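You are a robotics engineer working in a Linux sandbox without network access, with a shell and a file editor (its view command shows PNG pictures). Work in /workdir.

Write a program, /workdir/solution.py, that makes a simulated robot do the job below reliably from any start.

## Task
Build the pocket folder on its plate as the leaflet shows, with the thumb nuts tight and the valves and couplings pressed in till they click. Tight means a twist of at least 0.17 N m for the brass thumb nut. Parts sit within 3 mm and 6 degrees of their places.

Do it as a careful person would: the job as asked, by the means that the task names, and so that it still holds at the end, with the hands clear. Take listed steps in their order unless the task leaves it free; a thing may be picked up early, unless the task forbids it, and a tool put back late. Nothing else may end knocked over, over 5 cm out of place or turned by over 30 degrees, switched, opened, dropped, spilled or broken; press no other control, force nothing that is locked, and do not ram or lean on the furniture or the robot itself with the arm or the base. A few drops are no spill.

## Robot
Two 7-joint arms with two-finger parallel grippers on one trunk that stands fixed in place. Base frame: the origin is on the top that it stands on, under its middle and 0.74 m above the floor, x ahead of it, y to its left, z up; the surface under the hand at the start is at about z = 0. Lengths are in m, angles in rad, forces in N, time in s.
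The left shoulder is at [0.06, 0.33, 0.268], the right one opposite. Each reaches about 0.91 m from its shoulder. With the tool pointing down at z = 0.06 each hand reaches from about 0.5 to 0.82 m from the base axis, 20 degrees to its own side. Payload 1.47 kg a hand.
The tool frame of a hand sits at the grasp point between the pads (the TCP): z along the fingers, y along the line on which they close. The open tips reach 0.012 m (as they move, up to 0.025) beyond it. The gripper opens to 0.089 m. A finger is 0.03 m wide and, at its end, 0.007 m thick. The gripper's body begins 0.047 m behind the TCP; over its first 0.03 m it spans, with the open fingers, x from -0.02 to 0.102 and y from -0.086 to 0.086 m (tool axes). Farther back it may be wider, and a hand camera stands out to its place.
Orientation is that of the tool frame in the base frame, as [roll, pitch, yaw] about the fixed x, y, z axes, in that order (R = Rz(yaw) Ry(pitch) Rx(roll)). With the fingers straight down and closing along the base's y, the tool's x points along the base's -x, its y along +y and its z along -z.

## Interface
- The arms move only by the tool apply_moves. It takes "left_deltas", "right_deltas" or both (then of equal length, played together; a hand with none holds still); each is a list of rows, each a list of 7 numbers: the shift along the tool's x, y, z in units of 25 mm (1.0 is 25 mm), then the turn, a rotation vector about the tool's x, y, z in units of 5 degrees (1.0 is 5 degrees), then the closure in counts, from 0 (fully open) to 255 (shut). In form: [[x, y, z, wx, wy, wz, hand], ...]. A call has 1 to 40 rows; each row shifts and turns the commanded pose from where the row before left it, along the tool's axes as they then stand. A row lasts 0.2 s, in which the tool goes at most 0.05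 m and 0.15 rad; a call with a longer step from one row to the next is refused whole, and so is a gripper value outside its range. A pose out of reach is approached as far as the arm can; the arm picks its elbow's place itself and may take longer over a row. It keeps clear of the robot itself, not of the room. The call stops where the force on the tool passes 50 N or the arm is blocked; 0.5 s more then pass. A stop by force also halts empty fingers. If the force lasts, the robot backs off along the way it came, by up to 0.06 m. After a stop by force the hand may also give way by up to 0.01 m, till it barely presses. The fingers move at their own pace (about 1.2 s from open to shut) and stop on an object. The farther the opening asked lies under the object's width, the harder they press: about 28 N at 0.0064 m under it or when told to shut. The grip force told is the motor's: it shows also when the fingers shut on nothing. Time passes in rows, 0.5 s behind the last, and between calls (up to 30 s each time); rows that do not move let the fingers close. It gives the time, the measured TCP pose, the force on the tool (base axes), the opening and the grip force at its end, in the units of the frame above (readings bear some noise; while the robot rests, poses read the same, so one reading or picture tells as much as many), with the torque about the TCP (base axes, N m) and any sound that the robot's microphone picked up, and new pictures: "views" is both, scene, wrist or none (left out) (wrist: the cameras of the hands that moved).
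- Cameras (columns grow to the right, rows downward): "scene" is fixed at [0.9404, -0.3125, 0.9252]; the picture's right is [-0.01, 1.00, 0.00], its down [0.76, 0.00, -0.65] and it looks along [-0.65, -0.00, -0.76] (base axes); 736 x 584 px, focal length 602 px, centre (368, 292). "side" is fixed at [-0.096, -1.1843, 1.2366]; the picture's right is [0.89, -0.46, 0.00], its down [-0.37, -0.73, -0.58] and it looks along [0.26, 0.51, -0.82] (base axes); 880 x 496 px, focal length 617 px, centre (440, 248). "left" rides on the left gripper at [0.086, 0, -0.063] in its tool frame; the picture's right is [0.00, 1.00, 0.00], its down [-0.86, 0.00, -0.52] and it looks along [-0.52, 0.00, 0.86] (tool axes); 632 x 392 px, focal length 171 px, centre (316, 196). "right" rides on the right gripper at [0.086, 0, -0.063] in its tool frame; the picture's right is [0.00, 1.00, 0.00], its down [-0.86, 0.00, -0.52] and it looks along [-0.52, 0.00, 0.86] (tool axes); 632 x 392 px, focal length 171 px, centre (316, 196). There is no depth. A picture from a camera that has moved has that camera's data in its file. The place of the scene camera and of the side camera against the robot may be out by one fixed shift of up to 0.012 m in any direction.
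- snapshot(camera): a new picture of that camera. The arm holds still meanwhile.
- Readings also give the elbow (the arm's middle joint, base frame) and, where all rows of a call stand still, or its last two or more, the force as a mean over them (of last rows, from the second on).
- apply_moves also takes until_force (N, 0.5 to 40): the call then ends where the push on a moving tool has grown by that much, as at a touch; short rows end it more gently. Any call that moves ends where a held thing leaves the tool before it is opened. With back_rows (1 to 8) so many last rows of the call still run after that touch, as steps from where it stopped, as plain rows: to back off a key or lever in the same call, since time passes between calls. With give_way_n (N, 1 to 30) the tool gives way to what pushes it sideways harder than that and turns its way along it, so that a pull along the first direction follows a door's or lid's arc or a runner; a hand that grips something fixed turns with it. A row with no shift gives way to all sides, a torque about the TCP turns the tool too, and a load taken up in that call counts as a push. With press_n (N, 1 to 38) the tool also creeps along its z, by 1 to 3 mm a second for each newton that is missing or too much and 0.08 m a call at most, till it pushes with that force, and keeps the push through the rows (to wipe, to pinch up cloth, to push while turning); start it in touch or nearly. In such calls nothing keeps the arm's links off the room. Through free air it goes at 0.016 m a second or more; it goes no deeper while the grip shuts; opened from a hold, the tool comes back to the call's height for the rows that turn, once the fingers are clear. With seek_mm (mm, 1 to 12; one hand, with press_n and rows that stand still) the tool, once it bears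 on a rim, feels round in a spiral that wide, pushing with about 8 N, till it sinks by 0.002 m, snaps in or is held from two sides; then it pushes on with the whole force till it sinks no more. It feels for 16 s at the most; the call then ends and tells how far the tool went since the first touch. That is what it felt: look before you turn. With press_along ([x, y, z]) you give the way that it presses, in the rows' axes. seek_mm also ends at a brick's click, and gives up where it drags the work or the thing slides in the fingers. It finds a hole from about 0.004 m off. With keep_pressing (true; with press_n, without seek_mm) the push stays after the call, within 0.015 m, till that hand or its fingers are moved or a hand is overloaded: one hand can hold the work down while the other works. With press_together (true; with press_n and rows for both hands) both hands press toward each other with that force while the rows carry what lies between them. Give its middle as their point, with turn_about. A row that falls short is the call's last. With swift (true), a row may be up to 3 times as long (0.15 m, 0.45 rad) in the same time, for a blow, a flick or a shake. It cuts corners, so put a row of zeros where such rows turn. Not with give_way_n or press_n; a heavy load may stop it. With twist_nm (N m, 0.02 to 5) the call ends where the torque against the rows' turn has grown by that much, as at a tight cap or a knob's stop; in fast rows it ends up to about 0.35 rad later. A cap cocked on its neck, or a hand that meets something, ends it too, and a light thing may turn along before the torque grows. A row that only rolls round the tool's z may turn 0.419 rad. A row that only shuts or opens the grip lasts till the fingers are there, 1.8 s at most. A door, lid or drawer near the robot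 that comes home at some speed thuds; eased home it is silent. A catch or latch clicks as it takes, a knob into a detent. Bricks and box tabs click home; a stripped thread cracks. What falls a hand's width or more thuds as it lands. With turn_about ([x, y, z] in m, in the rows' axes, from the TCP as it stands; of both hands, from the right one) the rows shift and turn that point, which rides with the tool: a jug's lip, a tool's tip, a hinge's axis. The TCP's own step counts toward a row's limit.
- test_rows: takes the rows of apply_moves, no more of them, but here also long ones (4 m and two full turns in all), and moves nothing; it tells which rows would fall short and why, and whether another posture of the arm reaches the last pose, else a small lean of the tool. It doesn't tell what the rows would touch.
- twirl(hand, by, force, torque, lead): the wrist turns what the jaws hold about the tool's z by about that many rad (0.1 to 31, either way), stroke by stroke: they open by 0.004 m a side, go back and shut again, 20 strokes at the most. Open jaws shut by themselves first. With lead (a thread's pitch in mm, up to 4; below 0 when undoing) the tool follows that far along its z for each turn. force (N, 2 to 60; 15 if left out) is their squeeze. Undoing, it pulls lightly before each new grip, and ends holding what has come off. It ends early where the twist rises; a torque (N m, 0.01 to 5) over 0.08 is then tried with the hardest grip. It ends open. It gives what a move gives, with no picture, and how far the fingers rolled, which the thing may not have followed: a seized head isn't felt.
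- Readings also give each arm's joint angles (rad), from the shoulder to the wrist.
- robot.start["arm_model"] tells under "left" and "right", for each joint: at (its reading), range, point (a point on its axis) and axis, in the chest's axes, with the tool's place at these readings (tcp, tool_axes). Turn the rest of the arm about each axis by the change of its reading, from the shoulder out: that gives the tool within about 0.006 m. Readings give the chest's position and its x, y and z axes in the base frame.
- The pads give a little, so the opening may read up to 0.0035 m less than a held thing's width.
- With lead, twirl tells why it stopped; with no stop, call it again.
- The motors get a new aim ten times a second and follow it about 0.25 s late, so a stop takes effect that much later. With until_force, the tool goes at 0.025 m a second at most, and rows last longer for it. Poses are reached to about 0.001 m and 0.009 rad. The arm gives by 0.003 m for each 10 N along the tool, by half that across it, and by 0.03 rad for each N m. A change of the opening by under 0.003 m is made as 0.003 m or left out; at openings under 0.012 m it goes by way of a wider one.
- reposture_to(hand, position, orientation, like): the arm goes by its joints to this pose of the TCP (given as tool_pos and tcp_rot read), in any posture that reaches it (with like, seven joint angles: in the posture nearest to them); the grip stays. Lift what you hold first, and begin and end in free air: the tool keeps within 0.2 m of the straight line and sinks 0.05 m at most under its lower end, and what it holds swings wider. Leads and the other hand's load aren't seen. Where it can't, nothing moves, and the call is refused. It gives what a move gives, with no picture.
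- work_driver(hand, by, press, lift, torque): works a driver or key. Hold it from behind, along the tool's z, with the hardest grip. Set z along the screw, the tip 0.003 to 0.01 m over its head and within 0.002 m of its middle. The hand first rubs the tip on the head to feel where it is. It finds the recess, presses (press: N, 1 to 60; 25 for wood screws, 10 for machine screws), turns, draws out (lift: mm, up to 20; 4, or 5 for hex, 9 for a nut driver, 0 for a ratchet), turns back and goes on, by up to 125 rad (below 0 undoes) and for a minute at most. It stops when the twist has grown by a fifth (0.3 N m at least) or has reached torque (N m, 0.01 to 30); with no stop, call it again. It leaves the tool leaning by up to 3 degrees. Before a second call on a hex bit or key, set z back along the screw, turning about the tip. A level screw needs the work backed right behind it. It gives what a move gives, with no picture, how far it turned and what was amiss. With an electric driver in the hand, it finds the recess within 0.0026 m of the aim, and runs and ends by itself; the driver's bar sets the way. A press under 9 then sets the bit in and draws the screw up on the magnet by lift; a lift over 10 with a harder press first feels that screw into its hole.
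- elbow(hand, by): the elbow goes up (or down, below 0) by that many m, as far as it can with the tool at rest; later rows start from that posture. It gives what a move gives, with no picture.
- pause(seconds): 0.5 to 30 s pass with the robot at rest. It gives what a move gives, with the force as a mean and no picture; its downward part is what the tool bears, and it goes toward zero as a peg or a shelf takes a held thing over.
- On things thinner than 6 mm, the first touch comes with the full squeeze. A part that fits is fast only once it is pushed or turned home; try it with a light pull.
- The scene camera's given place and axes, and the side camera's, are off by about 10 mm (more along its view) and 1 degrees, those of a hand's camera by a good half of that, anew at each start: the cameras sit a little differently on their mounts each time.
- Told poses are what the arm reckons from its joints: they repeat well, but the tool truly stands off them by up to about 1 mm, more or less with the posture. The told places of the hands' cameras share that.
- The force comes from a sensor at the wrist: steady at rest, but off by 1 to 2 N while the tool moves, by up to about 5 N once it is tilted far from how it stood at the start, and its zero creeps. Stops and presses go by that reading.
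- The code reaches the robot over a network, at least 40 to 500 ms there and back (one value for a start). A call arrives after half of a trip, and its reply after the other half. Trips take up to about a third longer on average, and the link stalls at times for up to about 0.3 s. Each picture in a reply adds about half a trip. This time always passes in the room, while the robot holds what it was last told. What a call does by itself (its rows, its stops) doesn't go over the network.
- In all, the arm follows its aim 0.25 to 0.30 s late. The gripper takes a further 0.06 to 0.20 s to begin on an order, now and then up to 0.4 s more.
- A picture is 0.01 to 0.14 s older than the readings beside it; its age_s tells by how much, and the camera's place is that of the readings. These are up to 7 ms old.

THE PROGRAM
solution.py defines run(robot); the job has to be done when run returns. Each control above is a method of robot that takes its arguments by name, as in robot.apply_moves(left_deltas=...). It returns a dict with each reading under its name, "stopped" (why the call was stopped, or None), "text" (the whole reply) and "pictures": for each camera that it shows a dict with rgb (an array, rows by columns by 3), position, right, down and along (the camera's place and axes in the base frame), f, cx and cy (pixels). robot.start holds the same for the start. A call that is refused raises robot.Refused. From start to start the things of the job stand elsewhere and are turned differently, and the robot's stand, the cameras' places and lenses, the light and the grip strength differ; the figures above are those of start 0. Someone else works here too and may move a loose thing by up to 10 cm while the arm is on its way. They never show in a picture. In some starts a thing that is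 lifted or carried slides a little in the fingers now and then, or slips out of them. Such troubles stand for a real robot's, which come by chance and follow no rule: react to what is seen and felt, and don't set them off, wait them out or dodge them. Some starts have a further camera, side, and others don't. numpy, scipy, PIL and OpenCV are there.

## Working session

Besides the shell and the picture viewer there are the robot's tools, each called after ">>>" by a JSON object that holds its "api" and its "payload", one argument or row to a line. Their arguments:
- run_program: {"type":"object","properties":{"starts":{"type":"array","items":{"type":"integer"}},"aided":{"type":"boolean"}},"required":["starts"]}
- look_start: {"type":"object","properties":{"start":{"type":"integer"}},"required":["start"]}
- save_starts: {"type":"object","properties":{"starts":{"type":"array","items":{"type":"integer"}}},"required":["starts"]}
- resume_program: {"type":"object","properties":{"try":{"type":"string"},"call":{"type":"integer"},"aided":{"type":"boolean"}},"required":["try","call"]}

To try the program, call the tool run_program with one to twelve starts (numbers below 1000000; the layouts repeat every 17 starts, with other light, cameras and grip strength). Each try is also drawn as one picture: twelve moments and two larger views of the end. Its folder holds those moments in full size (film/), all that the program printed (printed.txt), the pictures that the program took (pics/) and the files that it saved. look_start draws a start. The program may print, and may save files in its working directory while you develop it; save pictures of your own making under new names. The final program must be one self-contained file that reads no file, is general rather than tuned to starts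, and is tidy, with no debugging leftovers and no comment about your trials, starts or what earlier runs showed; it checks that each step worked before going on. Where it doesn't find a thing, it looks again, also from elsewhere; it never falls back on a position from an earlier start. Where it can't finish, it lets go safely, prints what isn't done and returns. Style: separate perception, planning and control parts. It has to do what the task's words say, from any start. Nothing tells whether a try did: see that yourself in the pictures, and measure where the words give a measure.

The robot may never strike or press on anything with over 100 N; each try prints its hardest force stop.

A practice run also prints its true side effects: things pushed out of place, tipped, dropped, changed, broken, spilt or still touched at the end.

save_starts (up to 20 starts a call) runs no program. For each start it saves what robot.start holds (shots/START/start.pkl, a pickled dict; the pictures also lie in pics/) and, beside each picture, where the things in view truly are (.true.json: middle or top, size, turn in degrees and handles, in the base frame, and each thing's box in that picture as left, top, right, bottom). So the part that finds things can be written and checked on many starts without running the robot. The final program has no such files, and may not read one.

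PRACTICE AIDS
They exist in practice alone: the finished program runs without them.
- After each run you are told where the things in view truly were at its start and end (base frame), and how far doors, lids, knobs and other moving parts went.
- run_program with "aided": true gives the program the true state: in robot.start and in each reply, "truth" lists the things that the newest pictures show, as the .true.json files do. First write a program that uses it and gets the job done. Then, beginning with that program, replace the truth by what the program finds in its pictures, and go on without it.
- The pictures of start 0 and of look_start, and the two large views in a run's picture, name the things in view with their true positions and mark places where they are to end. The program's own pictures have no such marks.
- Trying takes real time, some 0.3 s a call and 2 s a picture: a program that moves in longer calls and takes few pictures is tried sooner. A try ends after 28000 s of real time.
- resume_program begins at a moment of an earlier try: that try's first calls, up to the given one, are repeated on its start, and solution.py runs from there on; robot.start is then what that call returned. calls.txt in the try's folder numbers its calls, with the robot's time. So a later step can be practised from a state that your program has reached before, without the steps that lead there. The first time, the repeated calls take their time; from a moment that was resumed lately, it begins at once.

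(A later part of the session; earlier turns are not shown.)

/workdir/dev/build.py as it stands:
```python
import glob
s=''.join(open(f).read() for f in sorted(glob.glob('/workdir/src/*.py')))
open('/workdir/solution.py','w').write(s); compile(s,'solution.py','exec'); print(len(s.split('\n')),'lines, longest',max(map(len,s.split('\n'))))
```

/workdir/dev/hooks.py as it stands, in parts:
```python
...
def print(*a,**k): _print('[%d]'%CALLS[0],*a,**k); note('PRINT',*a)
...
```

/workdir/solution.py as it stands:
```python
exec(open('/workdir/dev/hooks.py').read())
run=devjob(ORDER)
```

```bash
cd /workdir && grep -n "1500" src/*.py && sed -n 1,200p src/e1_hand.py
```

```text
src/b_models.py:190:    shape = Shape().block(520, 1500, -1500, 1500, -500, 1500)
src/b_models.py:192:        shape.block(420, 1500, side * 560, side * 1500, -500, 1500)
src/b_models.py:193:        shape.block(-900, 1500, side * 780, side * 1500, -500, 220)
src/e2_rig.py:25:        for (patience, steps_back), (index, goal) in itertools.product(((40, 0), (150, 12), (1500, 3)),


# =============================================================================
# Control
# =============================================================================

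class Setback(Exception):
    """A step didn't work; the message tells how."""


class Lost(Setback):
    """A part is not where it should be and may lie anyhow; the guess tells where it was left."""

    def __init__(self, message, guess=None):
        super().__init__(message)
        self.guess = guess


class Hopeless(Exception):
    """A step can't be done."""


class Hand:
    """One arm with its gripper and camera.  Both hands share the newest readings."""

    ROW_SHIFT, ROW_TURN = 0.025, 5 * DEG
    GIVE = 0.3 * MM
    SQUEEZE = 7 * MM
    TOUCH = 5

    def __init__(self, robot, side, readings):
        self.robot, self.side, self.readings = robot, side, readings
        self.arm = Linkage(side, robot.start)
        self.mount = inverse(self.pose) @ camera_pose(robot.start["pictures"][side])
        self.correction = np.eye(4)
        self.aim, self.asked = self.pose, self.opening
        self.held, self.held_width = None, 0.0
        self.trail, self._unloaded = [], np.zeros(3)

    def _read(self, name):
        return np.array(self.readings[f"{self.side}_{name}"])

    @property
    def pose(self):
        return frame(Rotation.from_euler("xyz", self._read("tcp_rot")).as_matrix(),
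                     self._read("tool_pos"))

    @property
    def joints(self):
        return self._read("joint angles") * self.arm.signs

    @property
    def opening(self):
        return float(self._read("grip_width"))

    @property
    def force(self):
        return self._read("contact_force")

    @property
    def load(self):
        """The force on the tool over what it read when it last stood free."""
        return self.force - self._unloaded

    @property
    def load_pose(self):
        return self.pose @ self.held.pose

    def pose_for(self, load_pose):
        return load_pose @ inverse(self.held.pose)

    def _note(self, reply, goal=None, slack=1.5 * MM):
        """Keeps the readings, and the commanded pose as far as it is known."""
        self.readings.update(reply)
        off = np.full(6, np.inf) if goal is None else untwist(inverse(goal) @ self.pose)
        slack += 1.5 * self.GIVE * max(length(self.force) - 2, 0)
        reached = length(off[:3]) < slack and length(off[3:]) < 10 * slack
        self.aim = goal if reached and not reply["stopped"] else self.pose
        if self.held and (self.opening < self.held_width - 2.5 * MM
                          or "left the tool" in (reply["stopped"] or "")):
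            name, self.held = self.held.kind.name, None
            raise Lost(f"the {name} slipped out of the fingers")
        return reply

    def _rows(self, goal, step, roll=0.1):
        away = place_of(goal) - place_of(self.aim)
        turning = untwist(inverse(self.aim) @ goal)[3:]
        count = int(np.clip(np.ceil(max(length(away) / step, length(turning) / roll)), 1, 37))
        rows, pose = [], self.aim
        for _ in range(count):
            six = np.r_[away @ pose[:3, :3], turning] / count
            rows.append(np.r_[six[:3] / self.ROW_SHIFT, six[3:] / self.ROW_TURN])
            pose = pose @ twist(six)
        return rows

    def _play(self, rows, goal, **options):
        closure = np.clip(255 * (1 - self.asked / FULL_OPENING), 0, 255)
        rows = [np.r_[row, closure].tolist() for row in rows]
        try:
            return self._note(self.robot.apply_moves(**{f"{self.side}_deltas": rows}, **options), goal)
        except self.robot.Refused as refusal:
            raise Setback(f"a move was refused: {refusal}") from refusal

    def move(self, goal, step=0.025, **options):
        """Goes straight to a pose and comes to rest there."""
        return self._play(self._rows(goal, step) + [np.zeros(6)] * 2, goal, **options)

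    def reach(self, goal, step=0.025, **options):
        """Like move, through free air: not to get there is a setback."""
        for _ in range(3):
            if self.move(goal, step, **options)["stopped"]:
                raise Setback(f"the {self.side} hand met something on its way")
            if self.aim is goal:
                self._unloaded = self.force
                return
        raise Setback(f"the {self.side} hand fell short of its goal")

    def touch(self, goal):
        """Goes slowly toward a pose till something is met; tells whether something was."""
        start, way = self.aim, unit(place_of(goal) - place_of(self.aim))
        stopped = self.move(goal, 2.5 * MM, until_force=self.TOUCH)["stopped"] or ""
        if "row's line" in stopped:
            self.aim = shift(way * (way @ (place_of(self.pose) - place_of(start)))) @ start
        return bool(stopped)

    def set_opening(self, opening):
        if abs(opening - self.asked) > MM:
            self.asked = opening
            self._play([np.zeros(6)], self.aim)

    def shut_on(self, width):
        """Shuts the fingers as on a thing of that width, and tells where they have stopped."""
        self.set_opening(width - self.SQUEEZE)
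        if self.opening > width + 2 * MM:
            self._play([np.zeros(6)] * 4, self.aim)
        return self.opening

    def squeeze(self, width):
        if not -4 * MM < self.shut_on(width) - width < 2 * MM:
            raise Setback(f"the fingers shut to {self.opening / MM:.1f} mm, not {width / MM:.1f} mm")

    def grasp(self, kind, grip, planned):
        """Takes hold of a thing with a grip that was planned for the given pose of the tool."""
        self.squeeze(grip.width)
        along_pads = untwist(inverse(self.pose) @ planned) * (1, 0, 1, 0, 1, 0)
        self.held = Thing(kind, twist(along_pads) @ inverse(grip.tool))
        self.held_width = self.opening

    def let_go(self, opening):
        self.held = None
        self.set_opening(opening)

    def go_by_joints(self, joints):
        goal = self.arm.tool(joints)[0]
        reply = self.robot.reposture_to(hand=self.side, position=place_of(goal).tolist(),
                                        orientation=Rotation.from_matrix(goal[:3, :3]).as_euler("xyz").tolist(),
                                        like=(joints * self.arm.signs).tolist())
        self.trail[:0] = [joints, self.joints]
        return self._note(reply, goal, slack=8 * MM)

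    def feel_round(self, radius):
        """Feels for a pin under the held thing with a light pressure, then takes that off again."""
        self._play([np.zeros(6)] * 5, None, press_n=9, press_along=(-self.pose[2, :3]).tolist(),
                   seek_mm=radius / MM)
        self.aim = raised(self.pose, -self.GIVE * max(self.load[2], 0))
        self.move(self.pose)

    def push(self, force, lowest):
        """Pushes straight down, up to a force and not below a height; tells whether it clicked.

        The arm gives way sideways under the load, so each step also steers it back.
        """
        line, aim, clicked = self.pose, self.aim, False
        while not clicked and self.load[2] < force and self.pose[2, 3] > lowest:
            line = shift(self.GIVE / 3 * self.load * (1, 1, 0)) @ line
            back = (place_of(line) - place_of(self.pose)) * (1, 1, 0)
            upright = line[:3, :3] @ self.pose[:3, :3].T
            self.aim, aim = aim, frame(upright @ aim[:3, :3], place_of(aim) + back - 1.5 * MM * Z)
            reply = self.move(aim)
            clicked = "heard: snap" in reply["text"] or "heard: click" in reply["text"]
            if reply["stopped"]:
                return clicked
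        self.aim = aim
        self.move(self.pose)
        return clicked

    def roll(self, goal, **options):
        """Turns about the fingers' direction to a pose; tells whether the call ran to its end."""
        rise = self._rows(raised(self.aim, goal[2, 3] - self.aim[2, 3]), 0.025)
        angle = untwist(inverse(self.aim) @ goal)[5]
        count = int(np.ceil(abs(angle) / 0.3 + 1e-6))
        rows = [np.r_[0, 0, 0, 0, 0, angle / count / self.ROW_TURN]] * count
        return not self._play(rise + rows + [np.zeros(6)], goal, **options)["stopped"]

    def picture(self):
        reply = self.robot.snapshot(camera=self.side)
        return reply["pictures"][self.side]
```

```bash
cd /workdir && cat src/g_job.py && cat dev/hooks.py && cat dev/spies.py | head -80
```

```text
# =============================================================================
# The job
# =============================================================================

# A step names the part, its seat, and the earlier step whose part bears that seat.
Step = namedtuple("Step", "name kind seat base", defaults=[None])

STEPS = [Step("the template", TEMPLATE, TEMPLATE_SEAT)]
STEPS += [Step(f"bar {i + 1}", kind, BAR_SEATS[i])
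          for kind, i in ((LONG_BAR, 0), (LONG_BAR, 3), (SHORT_BAR, 1), (SHORT_BAR, 2))]
STEPS += [Step(f"cylinder {i + 1}", CYLINDER, seat) for i, seat in enumerate(CYLINDER_SEATS)]
STEPS += [Step(f"thumb nut {i + 1}", NUT, seat @ NUT_SEAT) for i, seat in enumerate(CYLINDER_SEATS)]
STEPS += [Step(f"valve {i + 1}", VALVE, VALVE_SEAT, f"cylinder {i + 1}") for i in range(4)]
STEPS += [Step("the manifold", MANIFOLD, MANIFOLD_SEAT),
          Step("the red coupling", RED_COUPLING, RED_SEAT, "the manifold"),
          Step("the green coupling", GREEN_COUPLING, GREEN_SEAT, "the manifold")]


def run(robot):
    rig = Rig(robot)
    fitter, done = Fitter(rig), {}
    try:
        rig.find_fixtures()
        rig.search(KINDS, rig.scene.plate.middle)
        for step in STEPS:
            thing = fitter.fit(step.kind, done.get(step.base, rig.scene.plate), step.seat)
            if step.kind is NUT:
                fitter.tighten(thing)
            done[step.name] = thing
    except (Setback, Hopeless) as trouble:
        print(f"Stopped: {trouble}.")
    try:
        fitter.clear_hands()
        for hand in rig.hands.values():
            rig.park(hand)
    except Setback as setback:
        print(f"The arms stay where they are: {setback}.")
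    missing = [step.name for step in STEPS if step.name not in done]
    print(f"Not done: {', '.join(missing)}." if missing else "The folder is built.")
# development only: logs calls and views
exec(open('/workdir/dev/lib.py').read())
import traceback,inspect,shutil
LOG=dict(views=[],marks=[]); CALLS=[int(os.environ.get('CALL0',0))]; T0=time.time(); OUT=open('log.txt','w',buffering=1)
shutil.copytree('/workdir/src','src_used',dirs_exist_ok=True)
_print=print
def note(*a): _print(*a,file=OUT)
def print(*a,**k): _print('[%d]'%CALLS[0],*a,**k); note('PRINT',*a)
def who():
    f=sys._getframe(2); names=[]
    while f and len(names)<3:
        n=f.f_code.co_name
        if f.f_code.co_filename.startswith('/workdir/src') and not n.startswith(('_play','_note','<','move','_follow','go_by','picture','view','action')): names.append(n)
        f=f.f_back
    return '<'.join(names)
class Proxy:
    def __init__(s,r): s._r=r; s.start=r.start; s.Refused=r.Refused
    def __getattr__(s,n):
        f=getattr(s._r,n)
        def g(**k):
            CALLS[0]+=1
            try: o=f(**k)
            except s.Refused as e: CALLS[0]-=1; note(CALLS[0],'REFUSED',n,who(),str(e)[:30],np.round(k.get('position',0),3),np.round(k.get('like',0),2)); LOG.setdefault('refused',[]).append((k,RIGS[-1].postures,RIGS[-1].hands[k.get('hand','left')].opening)); raise
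            side=k.get('hand') or k.get('camera') or ('left' if 'left_deltas' in k else 'right')
            if 'truth' in o and o['truth']: LOG['truth']=o['truth']
            if n=='test_rows': return o
            if n=='snapshot': note(CALLS[0],'snap',side,who(),'view',len(LOG['views'])); return o
            extra=[l for l in o['text'].split('\n') if not l.startswith(('left_','right_','chest','clock','stops so far','hardest press')) and 'joints allow' not in l]
            note('%d %.0fs %s %s %s'%(CALLS[0],o['clock'],side[0],n[:5],who()),np.round(np.array(o[side+'_tool_pos'])*1000,1),'F',o[side+'_contact_force'],'T',o[side+'_torque'],'w',o[side+'_grip_width'],*[e[:200] for e in extra],*(['q',o[side+'_joint angles']] if n[:5]=='repos' or 'roll' in who() else []))
            LOG['clock']=o['clock']
            return o
        return g
_view=Rig.view; _init=View.__init__
def init(s,picture,tool,opening,balls,correction):
    _init(s,picture,tool,opening,balls,correction); p=dict(picture); p['rgb']=cv2.imencode('.png',picture['rgb'])[1]; s.raw=dict(call=CALLS[0],picture=p,tool=tool,opening=opening,balls=balls)
View.__init__=init
def view(s,hand):
    v=_view(s,hand); v.raw.update(side=hand.side,tag=who(),held=hand.held and (hand.held.kind.name,hand.held.pose.copy()),state=state(s),truth=LOG.get('truth'),joints=s.postures); LOG['views'].append(v.raw); return v
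Rig.view=view
def state(rig):
    sc=rig.scene; return dict(plate=sc.plate and sc.plate.pose,leaflet=sc.leaflet and sc.leaflet.pose,loose=[(t.kind.name,t.pose,t.evidence,t.pixel,t.support) for t in sc.loose],fitted=[(t.kind.name,t.pose) for t in sc.fitted],corr={k:h.correction for k,h in rig.hands.items()},ground=np.array(sc.ground))
RIGS=[]; _rinit=Rig.__init__
def rinit(s,robot): _rinit(s,robot); RIGS.append(s)
Rig.__init__=rinit
def spy(owner,name,show):
    f=owner[name] if isinstance(owner,dict) else inspect.getattr_static(owner,name); static=isinstance(f,staticmethod); f=f.__func__ if static else f
    def g(*a,**k):
        t=time.process_time(); r=f(*a,**k)
        try: note('   #',name,show(r,*a),*(['cpu %.1f'%(time.process_time()-t)] if time.process_time()-t>1 else []))
        except Exception as e: note('   # spy',name,repr(e))
        return r
    if isinstance(owner,dict): owner[name]=g
    else: setattr(owner,name,staticmethod(g) if static else g)
def six(a,b): return np.round(untwist(inverse(a)@b)/[MM,MM,MM,DEG,DEG,DEG],1)
def tdesc(p): return 'None' if not p else '%s %s c%.1f tilt%.0f op%.0f at %s'%(p.thing.kind.name,p.station.side,p.cost,np.degrees(np.arcsin(p.station.approach.pose[2,0])),(p.station.approach.opening-(p.grip.width if hasattr(p,'grip') else 0))/MM,np.round(p.thing.middle,3))
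exec(open('/workdir/dev/spies.py').read())
def dump(robot):
    sys.stdout.flush()
    LOG['start']={k:v for k,v in robot.start.items() if k!='pictures'}; LOG['end']=state(RIGS[-1]); LOG['mount']={k:h.mount for k,h in RIGS[-1].hands.items()}
    pickle.dump(LOG,open('log.pkl','wb')); print('fitted %d, clock %.0f cpu %.0f real %.0f views %d'%(len(LOG['end']['fitted']),LOG.get('clock',0),time.process_time(),time.time()-T0,len(LOG['views'])))
def logged(job):
    def run(robot):
        try: job(Proxy(robot))
        except Exception: print(traceback.format_exc()[-400:])
        finally: dump(robot)
    return run
def devjob(order):
    def job(robot):
        rig=Rig(robot); f=Fitter(rig); rig.find_fixtures(); rig.search(KINDS,rig.scene.plate.middle); done={}
        for name,kind,base,seat in order:
            try:
                if base is None or base in done:
                    done[name]=f.fit(kind,done[base] if base else rig.scene.plate,seat)
                    if kind is NUT: f.tighten(done[name])
            except (Setback,Hopeless) as e:
                print('STOP',name,e); f.clear_hands()
        for h in rig.hands.values(): rig.park(h)
    return logged(job)
ORDER=[('t',TEMPLATE,None,TEMPLATE_SEAT)]+[('b%d'%i,k,None,BAR_SEATS[i]) for k,i in ((LONG_BAR,0),(LONG_BAR,3),(SHORT_BAR,1),(SHORT_BAR,2))]+[('c%d'%i,CYLINDER,None,s) for i,s in enumerate(CYLINDER_SEATS)]+[('n%d'%i,NUT,None,s@NUT_SEAT) for i,s in enumerate(CYLINDER_SEATS)]+[('v%d'%i,VALVE,'c%d'%i,VALVE_SEAT) for i in range(4)]+[('m',MANIFOLD,None,MANIFOLD_SEAT),('r',RED_COUPLING,'m',RED_SEAT),('g',GREEN_COUPLING,'m',GREEN_SEAT)]
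def only(*names): return devjob([o for o in ORDER if o[0] in names])
KN={k.name:k for k in KINDS}
def resumed(folder,call,body):
    """Rebuilds the rig as it was at a call of an earlier try, then runs body(rig,fitter)."""
    CALLS[0]=call
    def job(robot):
        L=pickle.load(open('/workdir/runs/%s/log.pkl'%folder,'rb')); st=[v['state'] for v in L['views'] if v['call']<=call][-1]; held=[v['held'] for v in L['views'] if v['call']<=call][-1]
        start={**L['start'],**robot.start}; start['arm_model']=L['start']['arm_model']; start['pictures']={}
        for s in SIDES:
            c=frame(Rotation.from_euler('xyz',start[s+'_tcp_rot']).as_matrix(),start[s+'_tool_pos'])@L['mount'][s]
            start['pictures'][s]=dict(right=c[:3,0],down=c[:3,1],along=c[:3,2],position=c[:3,3])
        robot.start=start; rig=Rig(robot); sc=rig.scene
        sc.plate=Body(PLATE,st['plate']); rig.planner.choose_parking(); rig.planner.floor=PARTS_HEIGHT; sc.leaflet=Body(LEAFLET,st['leaflet'])
        sc.loose=[Thing(KN[n],*r) for n,*r in st['loose']]; sc.fitted=[Thing(KN[n],T) for n,T in st['fitted']]; sc.ground=list(st['ground'])
        for s,h in rig.hands.items(): h.correction=st['corr'][s]
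        rig.active=max(SIDES,key=lambda s:np.abs(rig.postures[s]-rig.planner.parked[s]).max()); h=rig.hands[rig.active]
        if held and start[h.side+'_gripper_force']>8 and h.opening>0.005: h.held=Thing(KN[held[0]],held[1]); h.held_width=h.opening; h.asked=h.opening-h.SQUEEZE
        body(rig,Fitter(rig))
    return logged(job)
G=globals()
spy(Fitter,'_plan',lambda r,s,kind,goals: ('SHOVE ' if isinstance(r,Shove) else 'RELAY down %s '%np.round(r.goals[0][2,:3]*-1,1) if r.goals is not goals else '')+tdesc(r))
spy(Fitter,'_lower',lambda r,hand,goal:'height %.1f off %s'%(r/MM,six(goal,hand.load_pose)))
spy(Planner,'turnings',lambda r,*a:[(s.side,round(s.cost,1),round(x,1)) for s,x in r[:3]])
spy(Scene,'confirm',lambda r,s,view,thing:'%s ev %.2f sup %.0f %s'%(r,Outline(view,thing.shape,thing.pose).evidence(),thing.support,np.round(thing.middle,4)))
spy(G,'measure_in_hand',lambda r,view,held:'ev %.2f (was %.2f) moved %s'%(r[0],Outline(view,held.shape,view.tool@held.pose).evidence(),np.round(untwist(r[1]@inverse(held.pose))/[MM,MM,MM,DEG,DEG,DEG],1)))
spy(G,'measure_seated',lambda r,view,body,others:'ev %.2f %s'%(Outline(view,body.shape,r,others).evidence(),six(body.pose,r)))
spy(G,'stands_at',lambda r,view,thing,*a:'%s %s'%(thing.kind.name,r))
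spy(Rig,'search',lambda r,s,*a:'%s lacks %s'%(r,[(k.name,s.scene.wanted(k)-len(s.scene.sure(k))) for k in KINDS if len(s.scene.sure(k))<s.scene.wanted(k)]))
spy(Hand,'push',lambda r,s,f,low:'%s height %.1f'%(r,(s.pose[2,3]-low)/MM-2.5))
spy(Rig,'inspect',lambda r,s,t:'%s %s sup %.0f px %.2f ev %.2f %s'%(t.kind.name,np.round(t.middle,3),t.support,t.pixel/MM,t.evidence,'' if t in s.scene.loose else 'GONE'))
spy(Fitter,'_find_hole',lambda r,s,hand,goal:'%s off %s'%(r,six(goal,hand.load_pose)))
spy(Rig,'_examine',lambda r,s,g,o:'guess %s ev %.2f -> %s'%(np.round(g.middle,3),g.evidence,r and 'ev %.2f %s down %s floor %.1f'%(r.evidence,np.round(r.middle,3),np.round(r.down,2),r.floor/MM)))
spy(G,'strays',lambda r,*a:' '.join('%.2f@%s'%(t.evidence,np.round(t.middle[:2],2)) for t in r[:5]))
```

```bash
cd /workdir && sed -n 1,75p src/e2_rig.py
```

```text
class Rig:
    """Both arms among the things: travels, looks, and keeps the scene up to date."""

    LOOKING_TILTS, CLOSE_TILTS = np.array([31, 10, 50]) * DEG, np.array([-10, 0]) * DEG

    def __init__(self, robot):
        self.robot, readings = robot, dict(robot.start)
        self.hands = {side: Hand(robot, side, readings) for side in SIDES}
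        self.scene = Scene([hand.arm.shoulder for hand in self.hands.values()])
        self.planner = Planner(self.scene, {side: hand.arm for side, hand in self.hands.items()},
                               self.postures)
        self.active, self.last_spot = "left", np.array([0.3, 0, 0])

    @property
    def postures(self):
        return {side: hand.joints for side, hand in self.hands.items()}

    def travel(self, hand, goals):
        """Goes by the joints to the first of the postures to which a way is found."""
        space = self.planner.space(hand.side, hand.opening, self.scene.obstacles(),
                                   hand.held and hand.held.boxes, self.postures[OTHER[hand.side]])
        self._back_away(hand, space)
        for (patience, steps_back), (index, goal) in itertools.product(((40, 0), (150, 12), (1500, 3)),
                                                                       enumerate(goals[:4])):
            for variant in range(2 if patience < 1000 else 3):
                path = PathPlanner(space, hand.joints, goal).plan(patience, variant, hand.trail[:steps_back])
                if path and self._follow(hand, path):
                    return index
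        self.planner.failures += [(hand.side, goal) for goal in goals[:4]]
        raise Setback(f"the {hand.side} arm found no way")

    def _back_away(self, hand, space):
        """Draws a hand back from the other arm where it is too close to it for travelling."""
        for _ in range(3):
            room = space.arm_room(hand.joints)[0]
            goal = shift(0.03 * self.planner.away_from_other(hand.side, hand.aim)) @ hand.aim
            if room < 0 and room < space.arm_room(hand.joints, shy=0)[0] \
                    and space.tool_room(goal)[0] > PathPlanner.TOOL_MARGIN:
                hand.move(goal)

    def _follow(self, hand, path, splits=3):
        """Goes through the postures, by halves where a step is refused; tells whether it got there."""
        for joints in path:
            try:
                if hand.go_by_joints(joints)["stopped"]:
                    raise Setback(f"the {hand.side} arm was stopped on its way")
            except self.robot.Refused:
                if not (splits and self._follow(hand, [(hand.joints + joints) / 2, joints], splits - 1)):
                    return False
            if not hand.arm.alike(hand.joints, joints):
                return False
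        return True

    def lift(self, hand, height=TRAVEL_HEIGHT):
        """Rises straight up till the gripper and its load are so high over the table."""
        boxes = Boxes.joined([gripper(hand.opening).boxes] + ([hand.held.boxes] if hand.held else []))
        missing = height - boxes.at(hand.pose).floors().min()
        if missing > 5 * MM:
            hand.move(raised(hand.aim, missing))

    def arrive(self, hand, stations):
        """Brings a hand to the hover of the first station to which a way is found."""
        station = stations[self.travel(hand, [station.joints for station in stations])]
        try:
            hand.reach(shift(station.approach.back) @ station.approach.pose)
        except Setback:
            self.planner.failures.append((hand.side, station.joints))
            raise
        return station

    def park(self, hand):
        parked = self.planner.parked[hand.side]
        if not hand.arm.alike(hand.joints, parked):
```

```bash
cd /workdir && cp -r src bak/src8 && sed -i 's/(1500, 3)),/(1500, 12)),/' src/e2_rig.py && python dev/build.py && awk 'length>110' solution.py | wc -l && OMP_NUM_THREADS=1 python -c "
import time;t=time.time();exec(open('solution.py').read());print(time.time()-t)"
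```

```text
3032 lines, longest 114
7
0.47242188453674316
```

>>> {"api": "run_program", "payload": {
  "starts": [91,92,93,94,95,96]
}}

```text
start 91: the program ran to its end; ended at 2046 s after 1133 calls; force stops 0; side effects: none; picture: runs/033_start91/film.png
truly, at the start (base frame, m): pocket template middle [0.359, 0.603, 0.013], turned 155.0 degrees; long folding bar middle [0.096, 0.576, 0.014], turned -76.0 degrees; air cylinder middle [0.308, 0.025, 0.015], turned -128.0 degrees; short folding bar middle [0.206, 0.592, 0.014], turned 160.0 degrees; air cylinder middle [0.04, -0.157, 0.015], turned 66.0 degrees; short folding bar middle [0.125, 0.781, 0.014], turned 0.0 degrees; air cylinder middle [0.29, -0.204, 0.015], turned -69.0 degrees; long folding bar middle [0.181, 0.685, 0.014], turned 157.0 degrees; air cylinder middle [0.544, -0.181, 0.015], turned -122.0 degrees; air manifold middle [0.315, 0.819, 0.011], turned -147.0 degrees; brass thumb nut middle [0.24, -0.105, 0.007], turned 140.0 degrees; throttle valve middle [0.52, 0.274, 0.007], turned -171.0 degrees; brass thumb nut middle [0.124, 0.015, 0.007], turned -6.0 degrees; throttle valve middle [0.57, -0.017, 0.007], turned 153.0 degrees; brass thumb nut middle [0.346, -0.084, 0.007], turned -76.0 degrees; throttle valve middle [0.511, 0.035, 0.007], turned -27.0 degrees
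truly, at the end (base frame, m): pocket template middle [0.344, 0.3, 0.027], turned -90.0 degrees; long folding bar middle [0.359, 0.219, 0.028], turned 177.0 degrees; air cylinder middle [0.356, 0.42, 0.029], turned 3.0 degrees; short folding bar middle [0.274, 0.263, 0.028], turned 117.0 degrees; air cylinder middle [0.357, 0.181, 0.029], turned 177.0 degrees; short folding bar middle [0.274, 0.339, 0.028], turned 63.0 degrees; air cylinder middle [0.239, 0.356, 0.029], turned 64.0 degrees; long folding bar middle [0.358, 0.381, 0.028], turned 3.0 degrees; air cylinder middle [0.24, 0.246, 0.029], turned 117.0 degrees; air manifold middle [0.449, 0.299, 0.025], turned -90.0 degrees; brass thumb nut middle [0.354, 0.45, 0.051], turned -102.0 degrees; throttle valve middle [0.356, 0.418, 0.052], turned -53.0 degrees; brass thumb nut middle [0.354, 0.15, 0.051], turned -46.0 degrees; throttle valve middle [0.241, 0.355, 0.051], turned -55.0 degrees; brass thumb nut middle [0.212, 0.369, 0.051], turned -142.0 degrees; throttle valve middle [0.242, 0.247, 0.052], turned -10.0 degrees
thumb nut: the right hand fell short of its goal
The folder is built.

start 92: the program ran to its end; ended at 2242 s after 1234 calls; force stops 0; side effects: none; picture: runs/033_start92/film.png
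truly, at the start (base frame, m): pocket template middle [0.432, 0.645, 0.013], turned -171.0 degrees; long folding bar middle [0.19, 0.769, 0.014], turned 160.0 degrees; air cylinder middle [0.29, -0.037, 0.015], turned 106.0 degrees; short folding bar middle [0.34, 0.808, 0.014], turned -31.0 degrees; air cylinder middle [0.153, -0.207, 0.015], turned -100.0 degrees; short folding bar middle [0.292, 0.705, 0.014], turned 147.0 degrees; air cylinder middle [0.332, -0.106, 0.015], turned -102.0 degrees; long folding bar middle [0.103, 0.537, 0.014], turned -66.0 degrees; air cylinder middle [0.434, -0.142, 0.015], turned 172.0 degrees; air manifold middle [0.29, 0.589, 0.011], turned 93.0 degrees; brass thumb nut middle [0.136, 0.182, 0.007], turned -65.0 degrees; throttle valve middle [0.075, 0.072, 0.007], turned 96.0 degrees; brass thumb nut middle [0.207, -0.149, 0.007], turned 56.0 degrees; throttle valve middle [0.314, 0.051, 0.007], turned 142.0 degrees; brass thumb nut middle [0.145, -0.093, 0.007], turned 89.0 degrees; throttle valve middle [0.045, 0.2, 0.007], turned 176.0 degrees
truly, at the end (base frame, m): pocket template middle [0.345, 0.3, 0.027], turned -90.0 degrees; long folding bar middle [0.357, 0.381, 0.028], turned 3.0 degrees; air cylinder middle [0.356, 0.419, 0.029], turned 3.0 degrees; short folding bar middle [0.274, 0.262, 0.028], turned 116.0 degrees; air cylinder middle [0.356, 0.182, 0.029], turned 176.0 degrees; short folding bar middle [0.274, 0.338, 0.028], turned 63.0 degrees; air cylinder middle [0.24, 0.355, 0.029], turned 64.0 degrees; long folding bar middle [0.358, 0.219, 0.028], turned 177.0 degrees; air cylinder middle [0.24, 0.246, 0.029], turned 116.0 degrees; air manifold middle [0.448, 0.301, 0.025], turned -90.0 degrees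; brass thumb nut middle [0.354, 0.45, 0.051], turned -55.0 degrees; throttle valve middle [0.242, 0.354, 0.051], turned 1.0 degrees; brass thumb nut middle [0.212, 0.369, 0.051], turned -24.0 degrees; throttle valve middle [0.357, 0.417, 0.051], turned -58.0 degrees; brass thumb nut middle [0.212, 0.231, 0.051], turned -62.0 degrees; throttle valve middle [0.242, 0.247, 0.051], turned -31.0 degrees
cylinder: the left hand fell short of its goal
cylinder: the left hand fell short of its goal
cylinder: the left hand fell short of its goal
cylinder: the left hand fell short of its goal
valve: it has been laid down and must be looked at anew
green coupling: it has slid too far in the fingers
The folder is built.

start 93: the program ran to its end; ended at 2551 s after 1318 calls; force stops 0; side effects: none; picture: runs/033_start93/film.png
truly, at the start (base frame, m): pocket template middle [0.471, 0.521, 0.013], turned -178.0 degrees; long folding bar middle [0.267, 0.514, 0.014], turned 0.0 degrees; air cylinder middle [0.074, 0.118, 0.015], turned 114.0 degrees; short folding bar middle [0.068, 0.46, 0.014], turned -89.0 degrees; air cylinder middle [0.257, -0.164, 0.015], turned -139.0 degrees; short folding bar middle [0.068, 0.538, 0.014], turned -70.0 degrees; air cylinder middle [0.308, -0.063, 0.015], turned -179.0 degrees; long folding bar middle [0.223, 0.599, 0.014], turned 137.0 degrees; air cylinder middle [0.512, -0.281, 0.015], turned 98.0 degrees; air manifold middle [0.423, 0.66, 0.011], turned -38.0 degrees; brass thumb nut middle [0.155, 0.292, 0.007], turned -157.0 degrees; throttle valve middle [0.374, -0.209, 0.007], turned 131.0 degrees; brass thumb nut middle [0.61, -0.128, 0.007], turned -31.0 degrees; throttle valve middle [0.099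, -0.153, 0.007], turned 82.0 degrees; brass thumb nut middle [0.303, -0.252, 0.007], turned 173.0 degrees; throttle valve middle [0.504, 0.12, 0.007], turned -79.0 degrees
truly, at the end (base frame, m): pocket template middle [0.344, 0.2, 0.027], turned -90.0 degrees; long folding bar middle [0.359, 0.12, 0.028], turned 177.0 degrees; air cylinder middle [0.24, 0.146, 0.029], turned 117.0 degrees; short folding bar middle [0.274, 0.163, 0.028], turned 116.0 degrees; air cylinder middle [0.356, 0.081, 0.029], turned 177.0 degrees; short folding bar middle [0.275, 0.239, 0.028], turned 64.0 degrees; air cylinder middle [0.356, 0.32, 0.029], turned 3.0 degrees; long folding bar middle [0.358, 0.281, 0.028], turned 3.0 degrees; air cylinder middle [0.24, 0.256, 0.029], turned 64.0 degrees; air manifold middle [0.449, 0.201, 0.025], turned -90.0 degrees; brass thumb nut middle [0.354, 0.05, 0.051], turned -107.0 degrees; throttle valve middle [0.356, 0.317, 0.051], turned -82.0 degrees; brass thumb nut middle [0.212, 0.131, 0.051], turned -17.0 degrees; throttle valve middle [0.243, 0.255, 0.051], turned -26.0 degrees; brass thumb nut middle [0.354, 0.35, 0.051], turned -74.0 degrees; throttle valve middle [0.357, 0.083, 0.051], turned 36.0 degrees
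thumb nut: the left hand fell short of its goal
thumb nut: the left hand fell short of its goal
thumb nut: the left hand fell short of its goal
thumb nut: the left hand fell short of its goal
thumb nut: the left hand fell short of its goal
thumb nut: the left hand fell short of its goal
thumb nut: the left hand fell short of its goal
thumb nut: the left hand fell short of its goal
thumb nut: the left hand fell short of its goal
thumb nut: the left hand fell short of its goal
thumb nut: the left hand fell short of its goal
thumb nut: the left hand fell short of its goal
red coupling: the red coupling slipped out of the fingers
green coupling: it has been laid down and must be looked at anew
The folder is built.

start 94: the program ran to its end; ended at 3573 s after 1998 calls; force stops 1, the hardest at 51 N; side effects: none; picture: runs/033_start94/film.png
truly, at the start (base frame, m): pocket template middle [0.386, 0.405, 0.013], turned -171.0 degrees; long folding bar middle [0.232, 0.389, 0.014], turned 68.0 degrees; air cylinder middle [0.118, 0.035, 0.015], turned 32.0 degrees; short folding bar middle [0.528, 0.566, 0.014], turned -76.0 degrees; air cylinder middle [0.32, -0.203, 0.015], turned -174.0 degrees; short folding bar middle [0.131, 0.23, 0.014], turned 124.0 degrees; air cylinder middle [0.095, -0.133, 0.015], turned 20.0 degrees; long folding bar middle [0.047, 0.515, 0.014], turned -24.0 degrees; air cylinder middle [0.346, -0.293, 0.015], turned 109.0 degrees; air manifold middle [0.333, 0.581, 0.011], turned -11.0 degrees; brass thumb nut middle [0.545, -0.087, 0.007], turned -18.0 degrees; throttle valve middle [0.26, -0.228, 0.007], turned 69.0 degrees; brass thumb nut middle [0.29, -0.391, 0.007], turned -87.0 degrees; throttle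 valve middle [0.365, -0.476, 0.007], turned -76.0 degrees; brass thumb nut middle [0.177, -0.126, 0.007], turned 94.0 degrees; throttle valve middle [0.512, -0.336, 0.007], turned -33.0 degrees
truly, at the end (base frame, m): pocket template middle [0.345, 0.1, 0.027], turned -90.0 degrees; long folding bar middle [0.358, 0.019, 0.028], turned 177.0 degrees; air cylinder middle [0.356, -0.02, 0.029], turned 177.0 degrees; short folding bar middle [0.274, 0.138, 0.028], turned 63.0 degrees; air cylinder middle [0.355, 0.247, 0.029], turned -178.0 degrees; short folding bar middle [0.274, 0.062, 0.028], turned 117.0 degrees; air cylinder middle [0.24, 0.044, 0.029], turned 117.0 degrees; long folding bar middle [0.359, 0.181, 0.028], turned 3.0 degrees; air cylinder middle [0.241, 0.155, 0.029], turned 63.0 degrees; air manifold middle [0.333, 0.581, 0.011], turned -11.0 degrees; brass thumb nut middle [0.354, 0.25, 0.051], turned 5.0 degrees; throttle valve middle [0.361, 0.197, 0.047], turned 116.0 degrees; brass thumb nut middle [0.212, 0.031, 0.051], turned -137.0 degrees; throttle valve middle [0.356, 0.217, 0.051], turned -14.0 degrees; brass thumb nut middle [0.212, 0.169, 0.051], turned 39.0 degrees; throttle valve middle [0.396, 0.144, 0.024], turned -64.0 degrees
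short bar: the short bar slipped out of the fingers
short bar: the short bar slipped out of the fingers
cylinder: it doesn't go into its place
cylinder: the cylinder slipped out of the fingers
cylinder: the cylinder slipped out of the fingers
valve: it doesn't stand in its hole
valve: it doesn't lie where it was seen
valve: it lies otherwise than it seemed
valve: the valve slipped out of the fingers
valve: the valve slipped out of the fingers
valve: it doesn't go into its place
valve: it doesn't stand in its hole
valve: the fingers shut to 16.8 mm, not 14.0 mm
valve: it doesn't stand in its hole
Stopped: a valve could not be fitted.
Not done: valve 1, valve 2, valve 3, valve 4, the manifold, the red coupling, the green coupling.

start 95: the program ran to its end; ended at 1056 s after 553 calls; force stops 0; side effects: none; picture: runs/033_start95/film.png
truly, at the start (base frame, m): pocket template middle [0.466, 0.436, 0.013], turned 157.0 degrees; long folding bar middle [0.263, 0.385, 0.014], turned -53.0 degrees; air cylinder middle [0.354, -0.361, 0.015], turned -177.0 degrees; short folding bar middle [0.339, 0.599, 0.014], turned 114.0 degrees; air cylinder middle [0.054, -0.12, 0.015], turned -132.0 degrees; short folding bar middle [0.027, 0.142, 0.014], turned -23.0 degrees; air cylinder middle [0.105, -0.202, 0.015], turned 76.0 degrees; long folding bar middle [0.125, 0.462, 0.014], turned -143.0 degrees; air cylinder middle [0.228, -0.264, 0.015], turned -153.0 degrees; air manifold middle [0.24, 0.573, 0.011], turned 121.0 degrees; brass thumb nut middle [0.47, -0.036, 0.007], turned -164.0 degrees; throttle valve middle [0.474, -0.16, 0.007], turned 40.0 degrees; brass thumb nut middle [0.238, -0.129, 0.007], turned 3.0 degrees; throttle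 valve middle [0.375, -0.096, 0.007], turned -178.0 degrees; brass thumb nut middle [0.471, -0.091, 0.007], turned 174.0 degrees; throttle valve middle [0.175, -0.41, 0.007], turned -66.0 degrees
truly, at the end (base frame, m): pocket template middle [0.294, 0.101, 0.027], turned -90.0 degrees; long folding bar middle [0.308, 0.181, 0.028], turned 3.0 degrees; air cylinder middle [0.305, 0.219, 0.029], turned 3.0 degrees; short folding bar middle [0.225, 0.062, 0.028], turned 117.0 degrees; air cylinder middle [0.188, 0.155, 0.029], turned 64.0 degrees; short folding bar middle [0.224, 0.138, 0.028], turned 64.0 degrees; air cylinder middle [0.105, -0.202, 0.015], turned 76.0 degrees; long folding bar middle [0.309, 0.02, 0.028], turned 177.0 degrees; air cylinder middle [0.19, 0.044, 0.029], turned 117.0 degrees; air manifold middle [0.24, 0.573, 0.011], turned 121.0 degrees; brass thumb nut middle [0.47, -0.036, 0.007], turned -164.0 degrees; throttle valve middle [0.474, -0.16, 0.007], turned 40.0 degrees; brass thumb nut middle [0.238, -0.129, 0.007], turned 3.0 degrees; throttle valve middle [0.375, -0.096, 0.007], turned -178.0 degrees; brass thumb nut middle [0.471, -0.091, 0.007], turned 174.0 degrees; throttle valve middle [0.175, -0.41, 0.007], turned -66.0 degrees
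cylinder: the left hand fell short of its goal
cylinder: the left hand fell short of its goal
cylinder: the left hand fell short of its goal
cylinder: the left hand fell short of its goal
cylinder: the left hand fell short of its goal
cylinder: the left hand fell short of its goal
cylinder: the left hand fell short of its goal
cylinder: the left hand fell short of its goal
cylinder: the left hand fell short of its goal
cylinder: the left hand fell short of its goal
cylinder: the left hand fell short of its goal
cylinder: the left hand fell short of its goal
cylinder: the left hand fell short of its goal
cylinder: the left hand fell short of its goal
Stopped: a cylinder could not be fitted.
Not done: cylinder 4, thumb nut 1, thumb nut 2, thumb nut 3, thumb nut 4, valve 1, valve 2, valve 3, valve 4, the manifold, the red coupling, the green coupling.

start 96: the program ran to its end; ended at 2101 s after 1189 calls; force stops 0; side effects: none; picture: runs/033_start96/film.png
truly, at the start (base frame, m): pocket template middle [0.462, 0.461, 0.013], turned 3.0 degrees; long folding bar middle [0.18, 0.505, 0.014], turned 96.0 degrees; air cylinder middle [0.117, 0.217, 0.015], turned 87.0 degrees; short folding bar middle [0.267, 0.564, 0.014], turned 134.0 degrees; air cylinder middle [0.097, -0.158, 0.015], turned 72.0 degrees; short folding bar middle [0.148, 0.384, 0.014], turned -67.0 degrees; air cylinder middle [0.489, -0.221, 0.015], turned 77.0 degrees; long folding bar middle [0.356, 0.471, 0.014], turned 83.0 degrees; air cylinder middle [0.076, 0.085, 0.015], turned -175.0 degrees; air manifold middle [0.18, 0.7, 0.011], turned -36.0 degrees; brass thumb nut middle [0.362, 0.001, 0.007], turned -14.0 degrees; throttle valve middle [0.136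, -0.068, 0.007], turned -150.0 degrees; brass thumb nut middle [0.28, -0.035, 0.007], turned -170.0 degrees; throttle valve middle [0.191, -0.189, 0.007], turned 71.0 degrees; brass thumb nut middle [0.366, -0.143, 0.007], turned -86.0 degrees; throttle valve middle [0.517, 0.163, 0.007], turned -16.0 degrees
truly, at the end (base frame, m): pocket template middle [0.345, 0.199, 0.027], turned -90.0 degrees; long folding bar middle [0.358, 0.119, 0.028], turned 177.0 degrees; air cylinder middle [0.356, 0.081, 0.029], turned 177.0 degrees; short folding bar middle [0.274, 0.237, 0.028], turned 64.0 degrees; air cylinder middle [0.24, 0.144, 0.029], turned 116.0 degrees; short folding bar middle [0.274, 0.162, 0.028], turned 117.0 degrees; air cylinder middle [0.356, 0.319, 0.029], turned 3.0 degrees; long folding bar middle [0.358, 0.281, 0.028], turned 3.0 degrees; air cylinder middle [0.239, 0.254, 0.029], turned 63.0 degrees; air manifold middle [0.449, 0.2, 0.025], turned -90.0 degrees; brass thumb nut middle [0.354, 0.05, 0.051], turned 36.0 degrees; throttle valve middle [0.241, 0.253, 0.052], turned -26.0 degrees; brass thumb nut middle [0.354, 0.35, 0.051], turned -109.0 degrees; throttle valve middle [0.356, 0.317, 0.051], turned -88.0 degrees; brass thumb nut middle [0.212, 0.269, 0.051], turned 152.0 degrees; throttle valve middle [0.243, 0.144, 0.051], turned -11.0 degrees
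short bar: the left hand fell short of its goal
short bar: the left hand fell short of its goal
short bar: the left hand fell short of its goal
cylinder: it doesn't lie where it was seen
green coupling: it has been laid down and must be looked at anew
The folder is built.
```

```bash
cd /workdir && ls runs/033_start95 && cat runs/033_start95/printed.txt | head -5 && grep -n "short\|meet" runs/033_start95/calls.txt | head -20; tail -30 runs/033_start95/calls.txt | cut -c1-260
```

```text
calls.txt
film
film.png
pics
printed.txt
solution.py
cylinder: the left hand fell short of its goal
cylinder: the left hand fell short of its goal
cylinder: the left hand fell short of its goal
cylinder: the left hand fell short of its goal
cylinder: the left hand fell short of its goal
519 996.3 s reposture_to
520 998.7 s reposture_to
521 1002.0 s reposture_to
522 1004.4 s reposture_to
523 1006.7 s reposture_to
524 1008.7 s apply_moves
525 1008.8 s snapshot
526 1013.4 s reposture_to
527 1015.7 s reposture_to
528 1019.2 s reposture_to
529 1022.8 s reposture_to
530 1024.5 s apply_moves
531 1024.5 s snapshot
532 1026.5 s apply_moves
533 1028.5 s apply_moves
534 1029.4 s apply_moves
535 1030.2 s apply_moves
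536 1031.7 s apply_moves
537 1034.7 s apply_moves
538 1036.2 s apply_moves
539 1037.6 s reposture_to
540 1038.9 s reposture_to
541 1040.8 s reposture_to
542 1043.3 s reposture_to
543 1045.5 s reposture_to
544 1046.7 s apply_moves
545 1046.8 s snapshot
546 1051.1 s apply_moves
547 1053.3 s reposture_to
548 1056.4 s reposture_to
```

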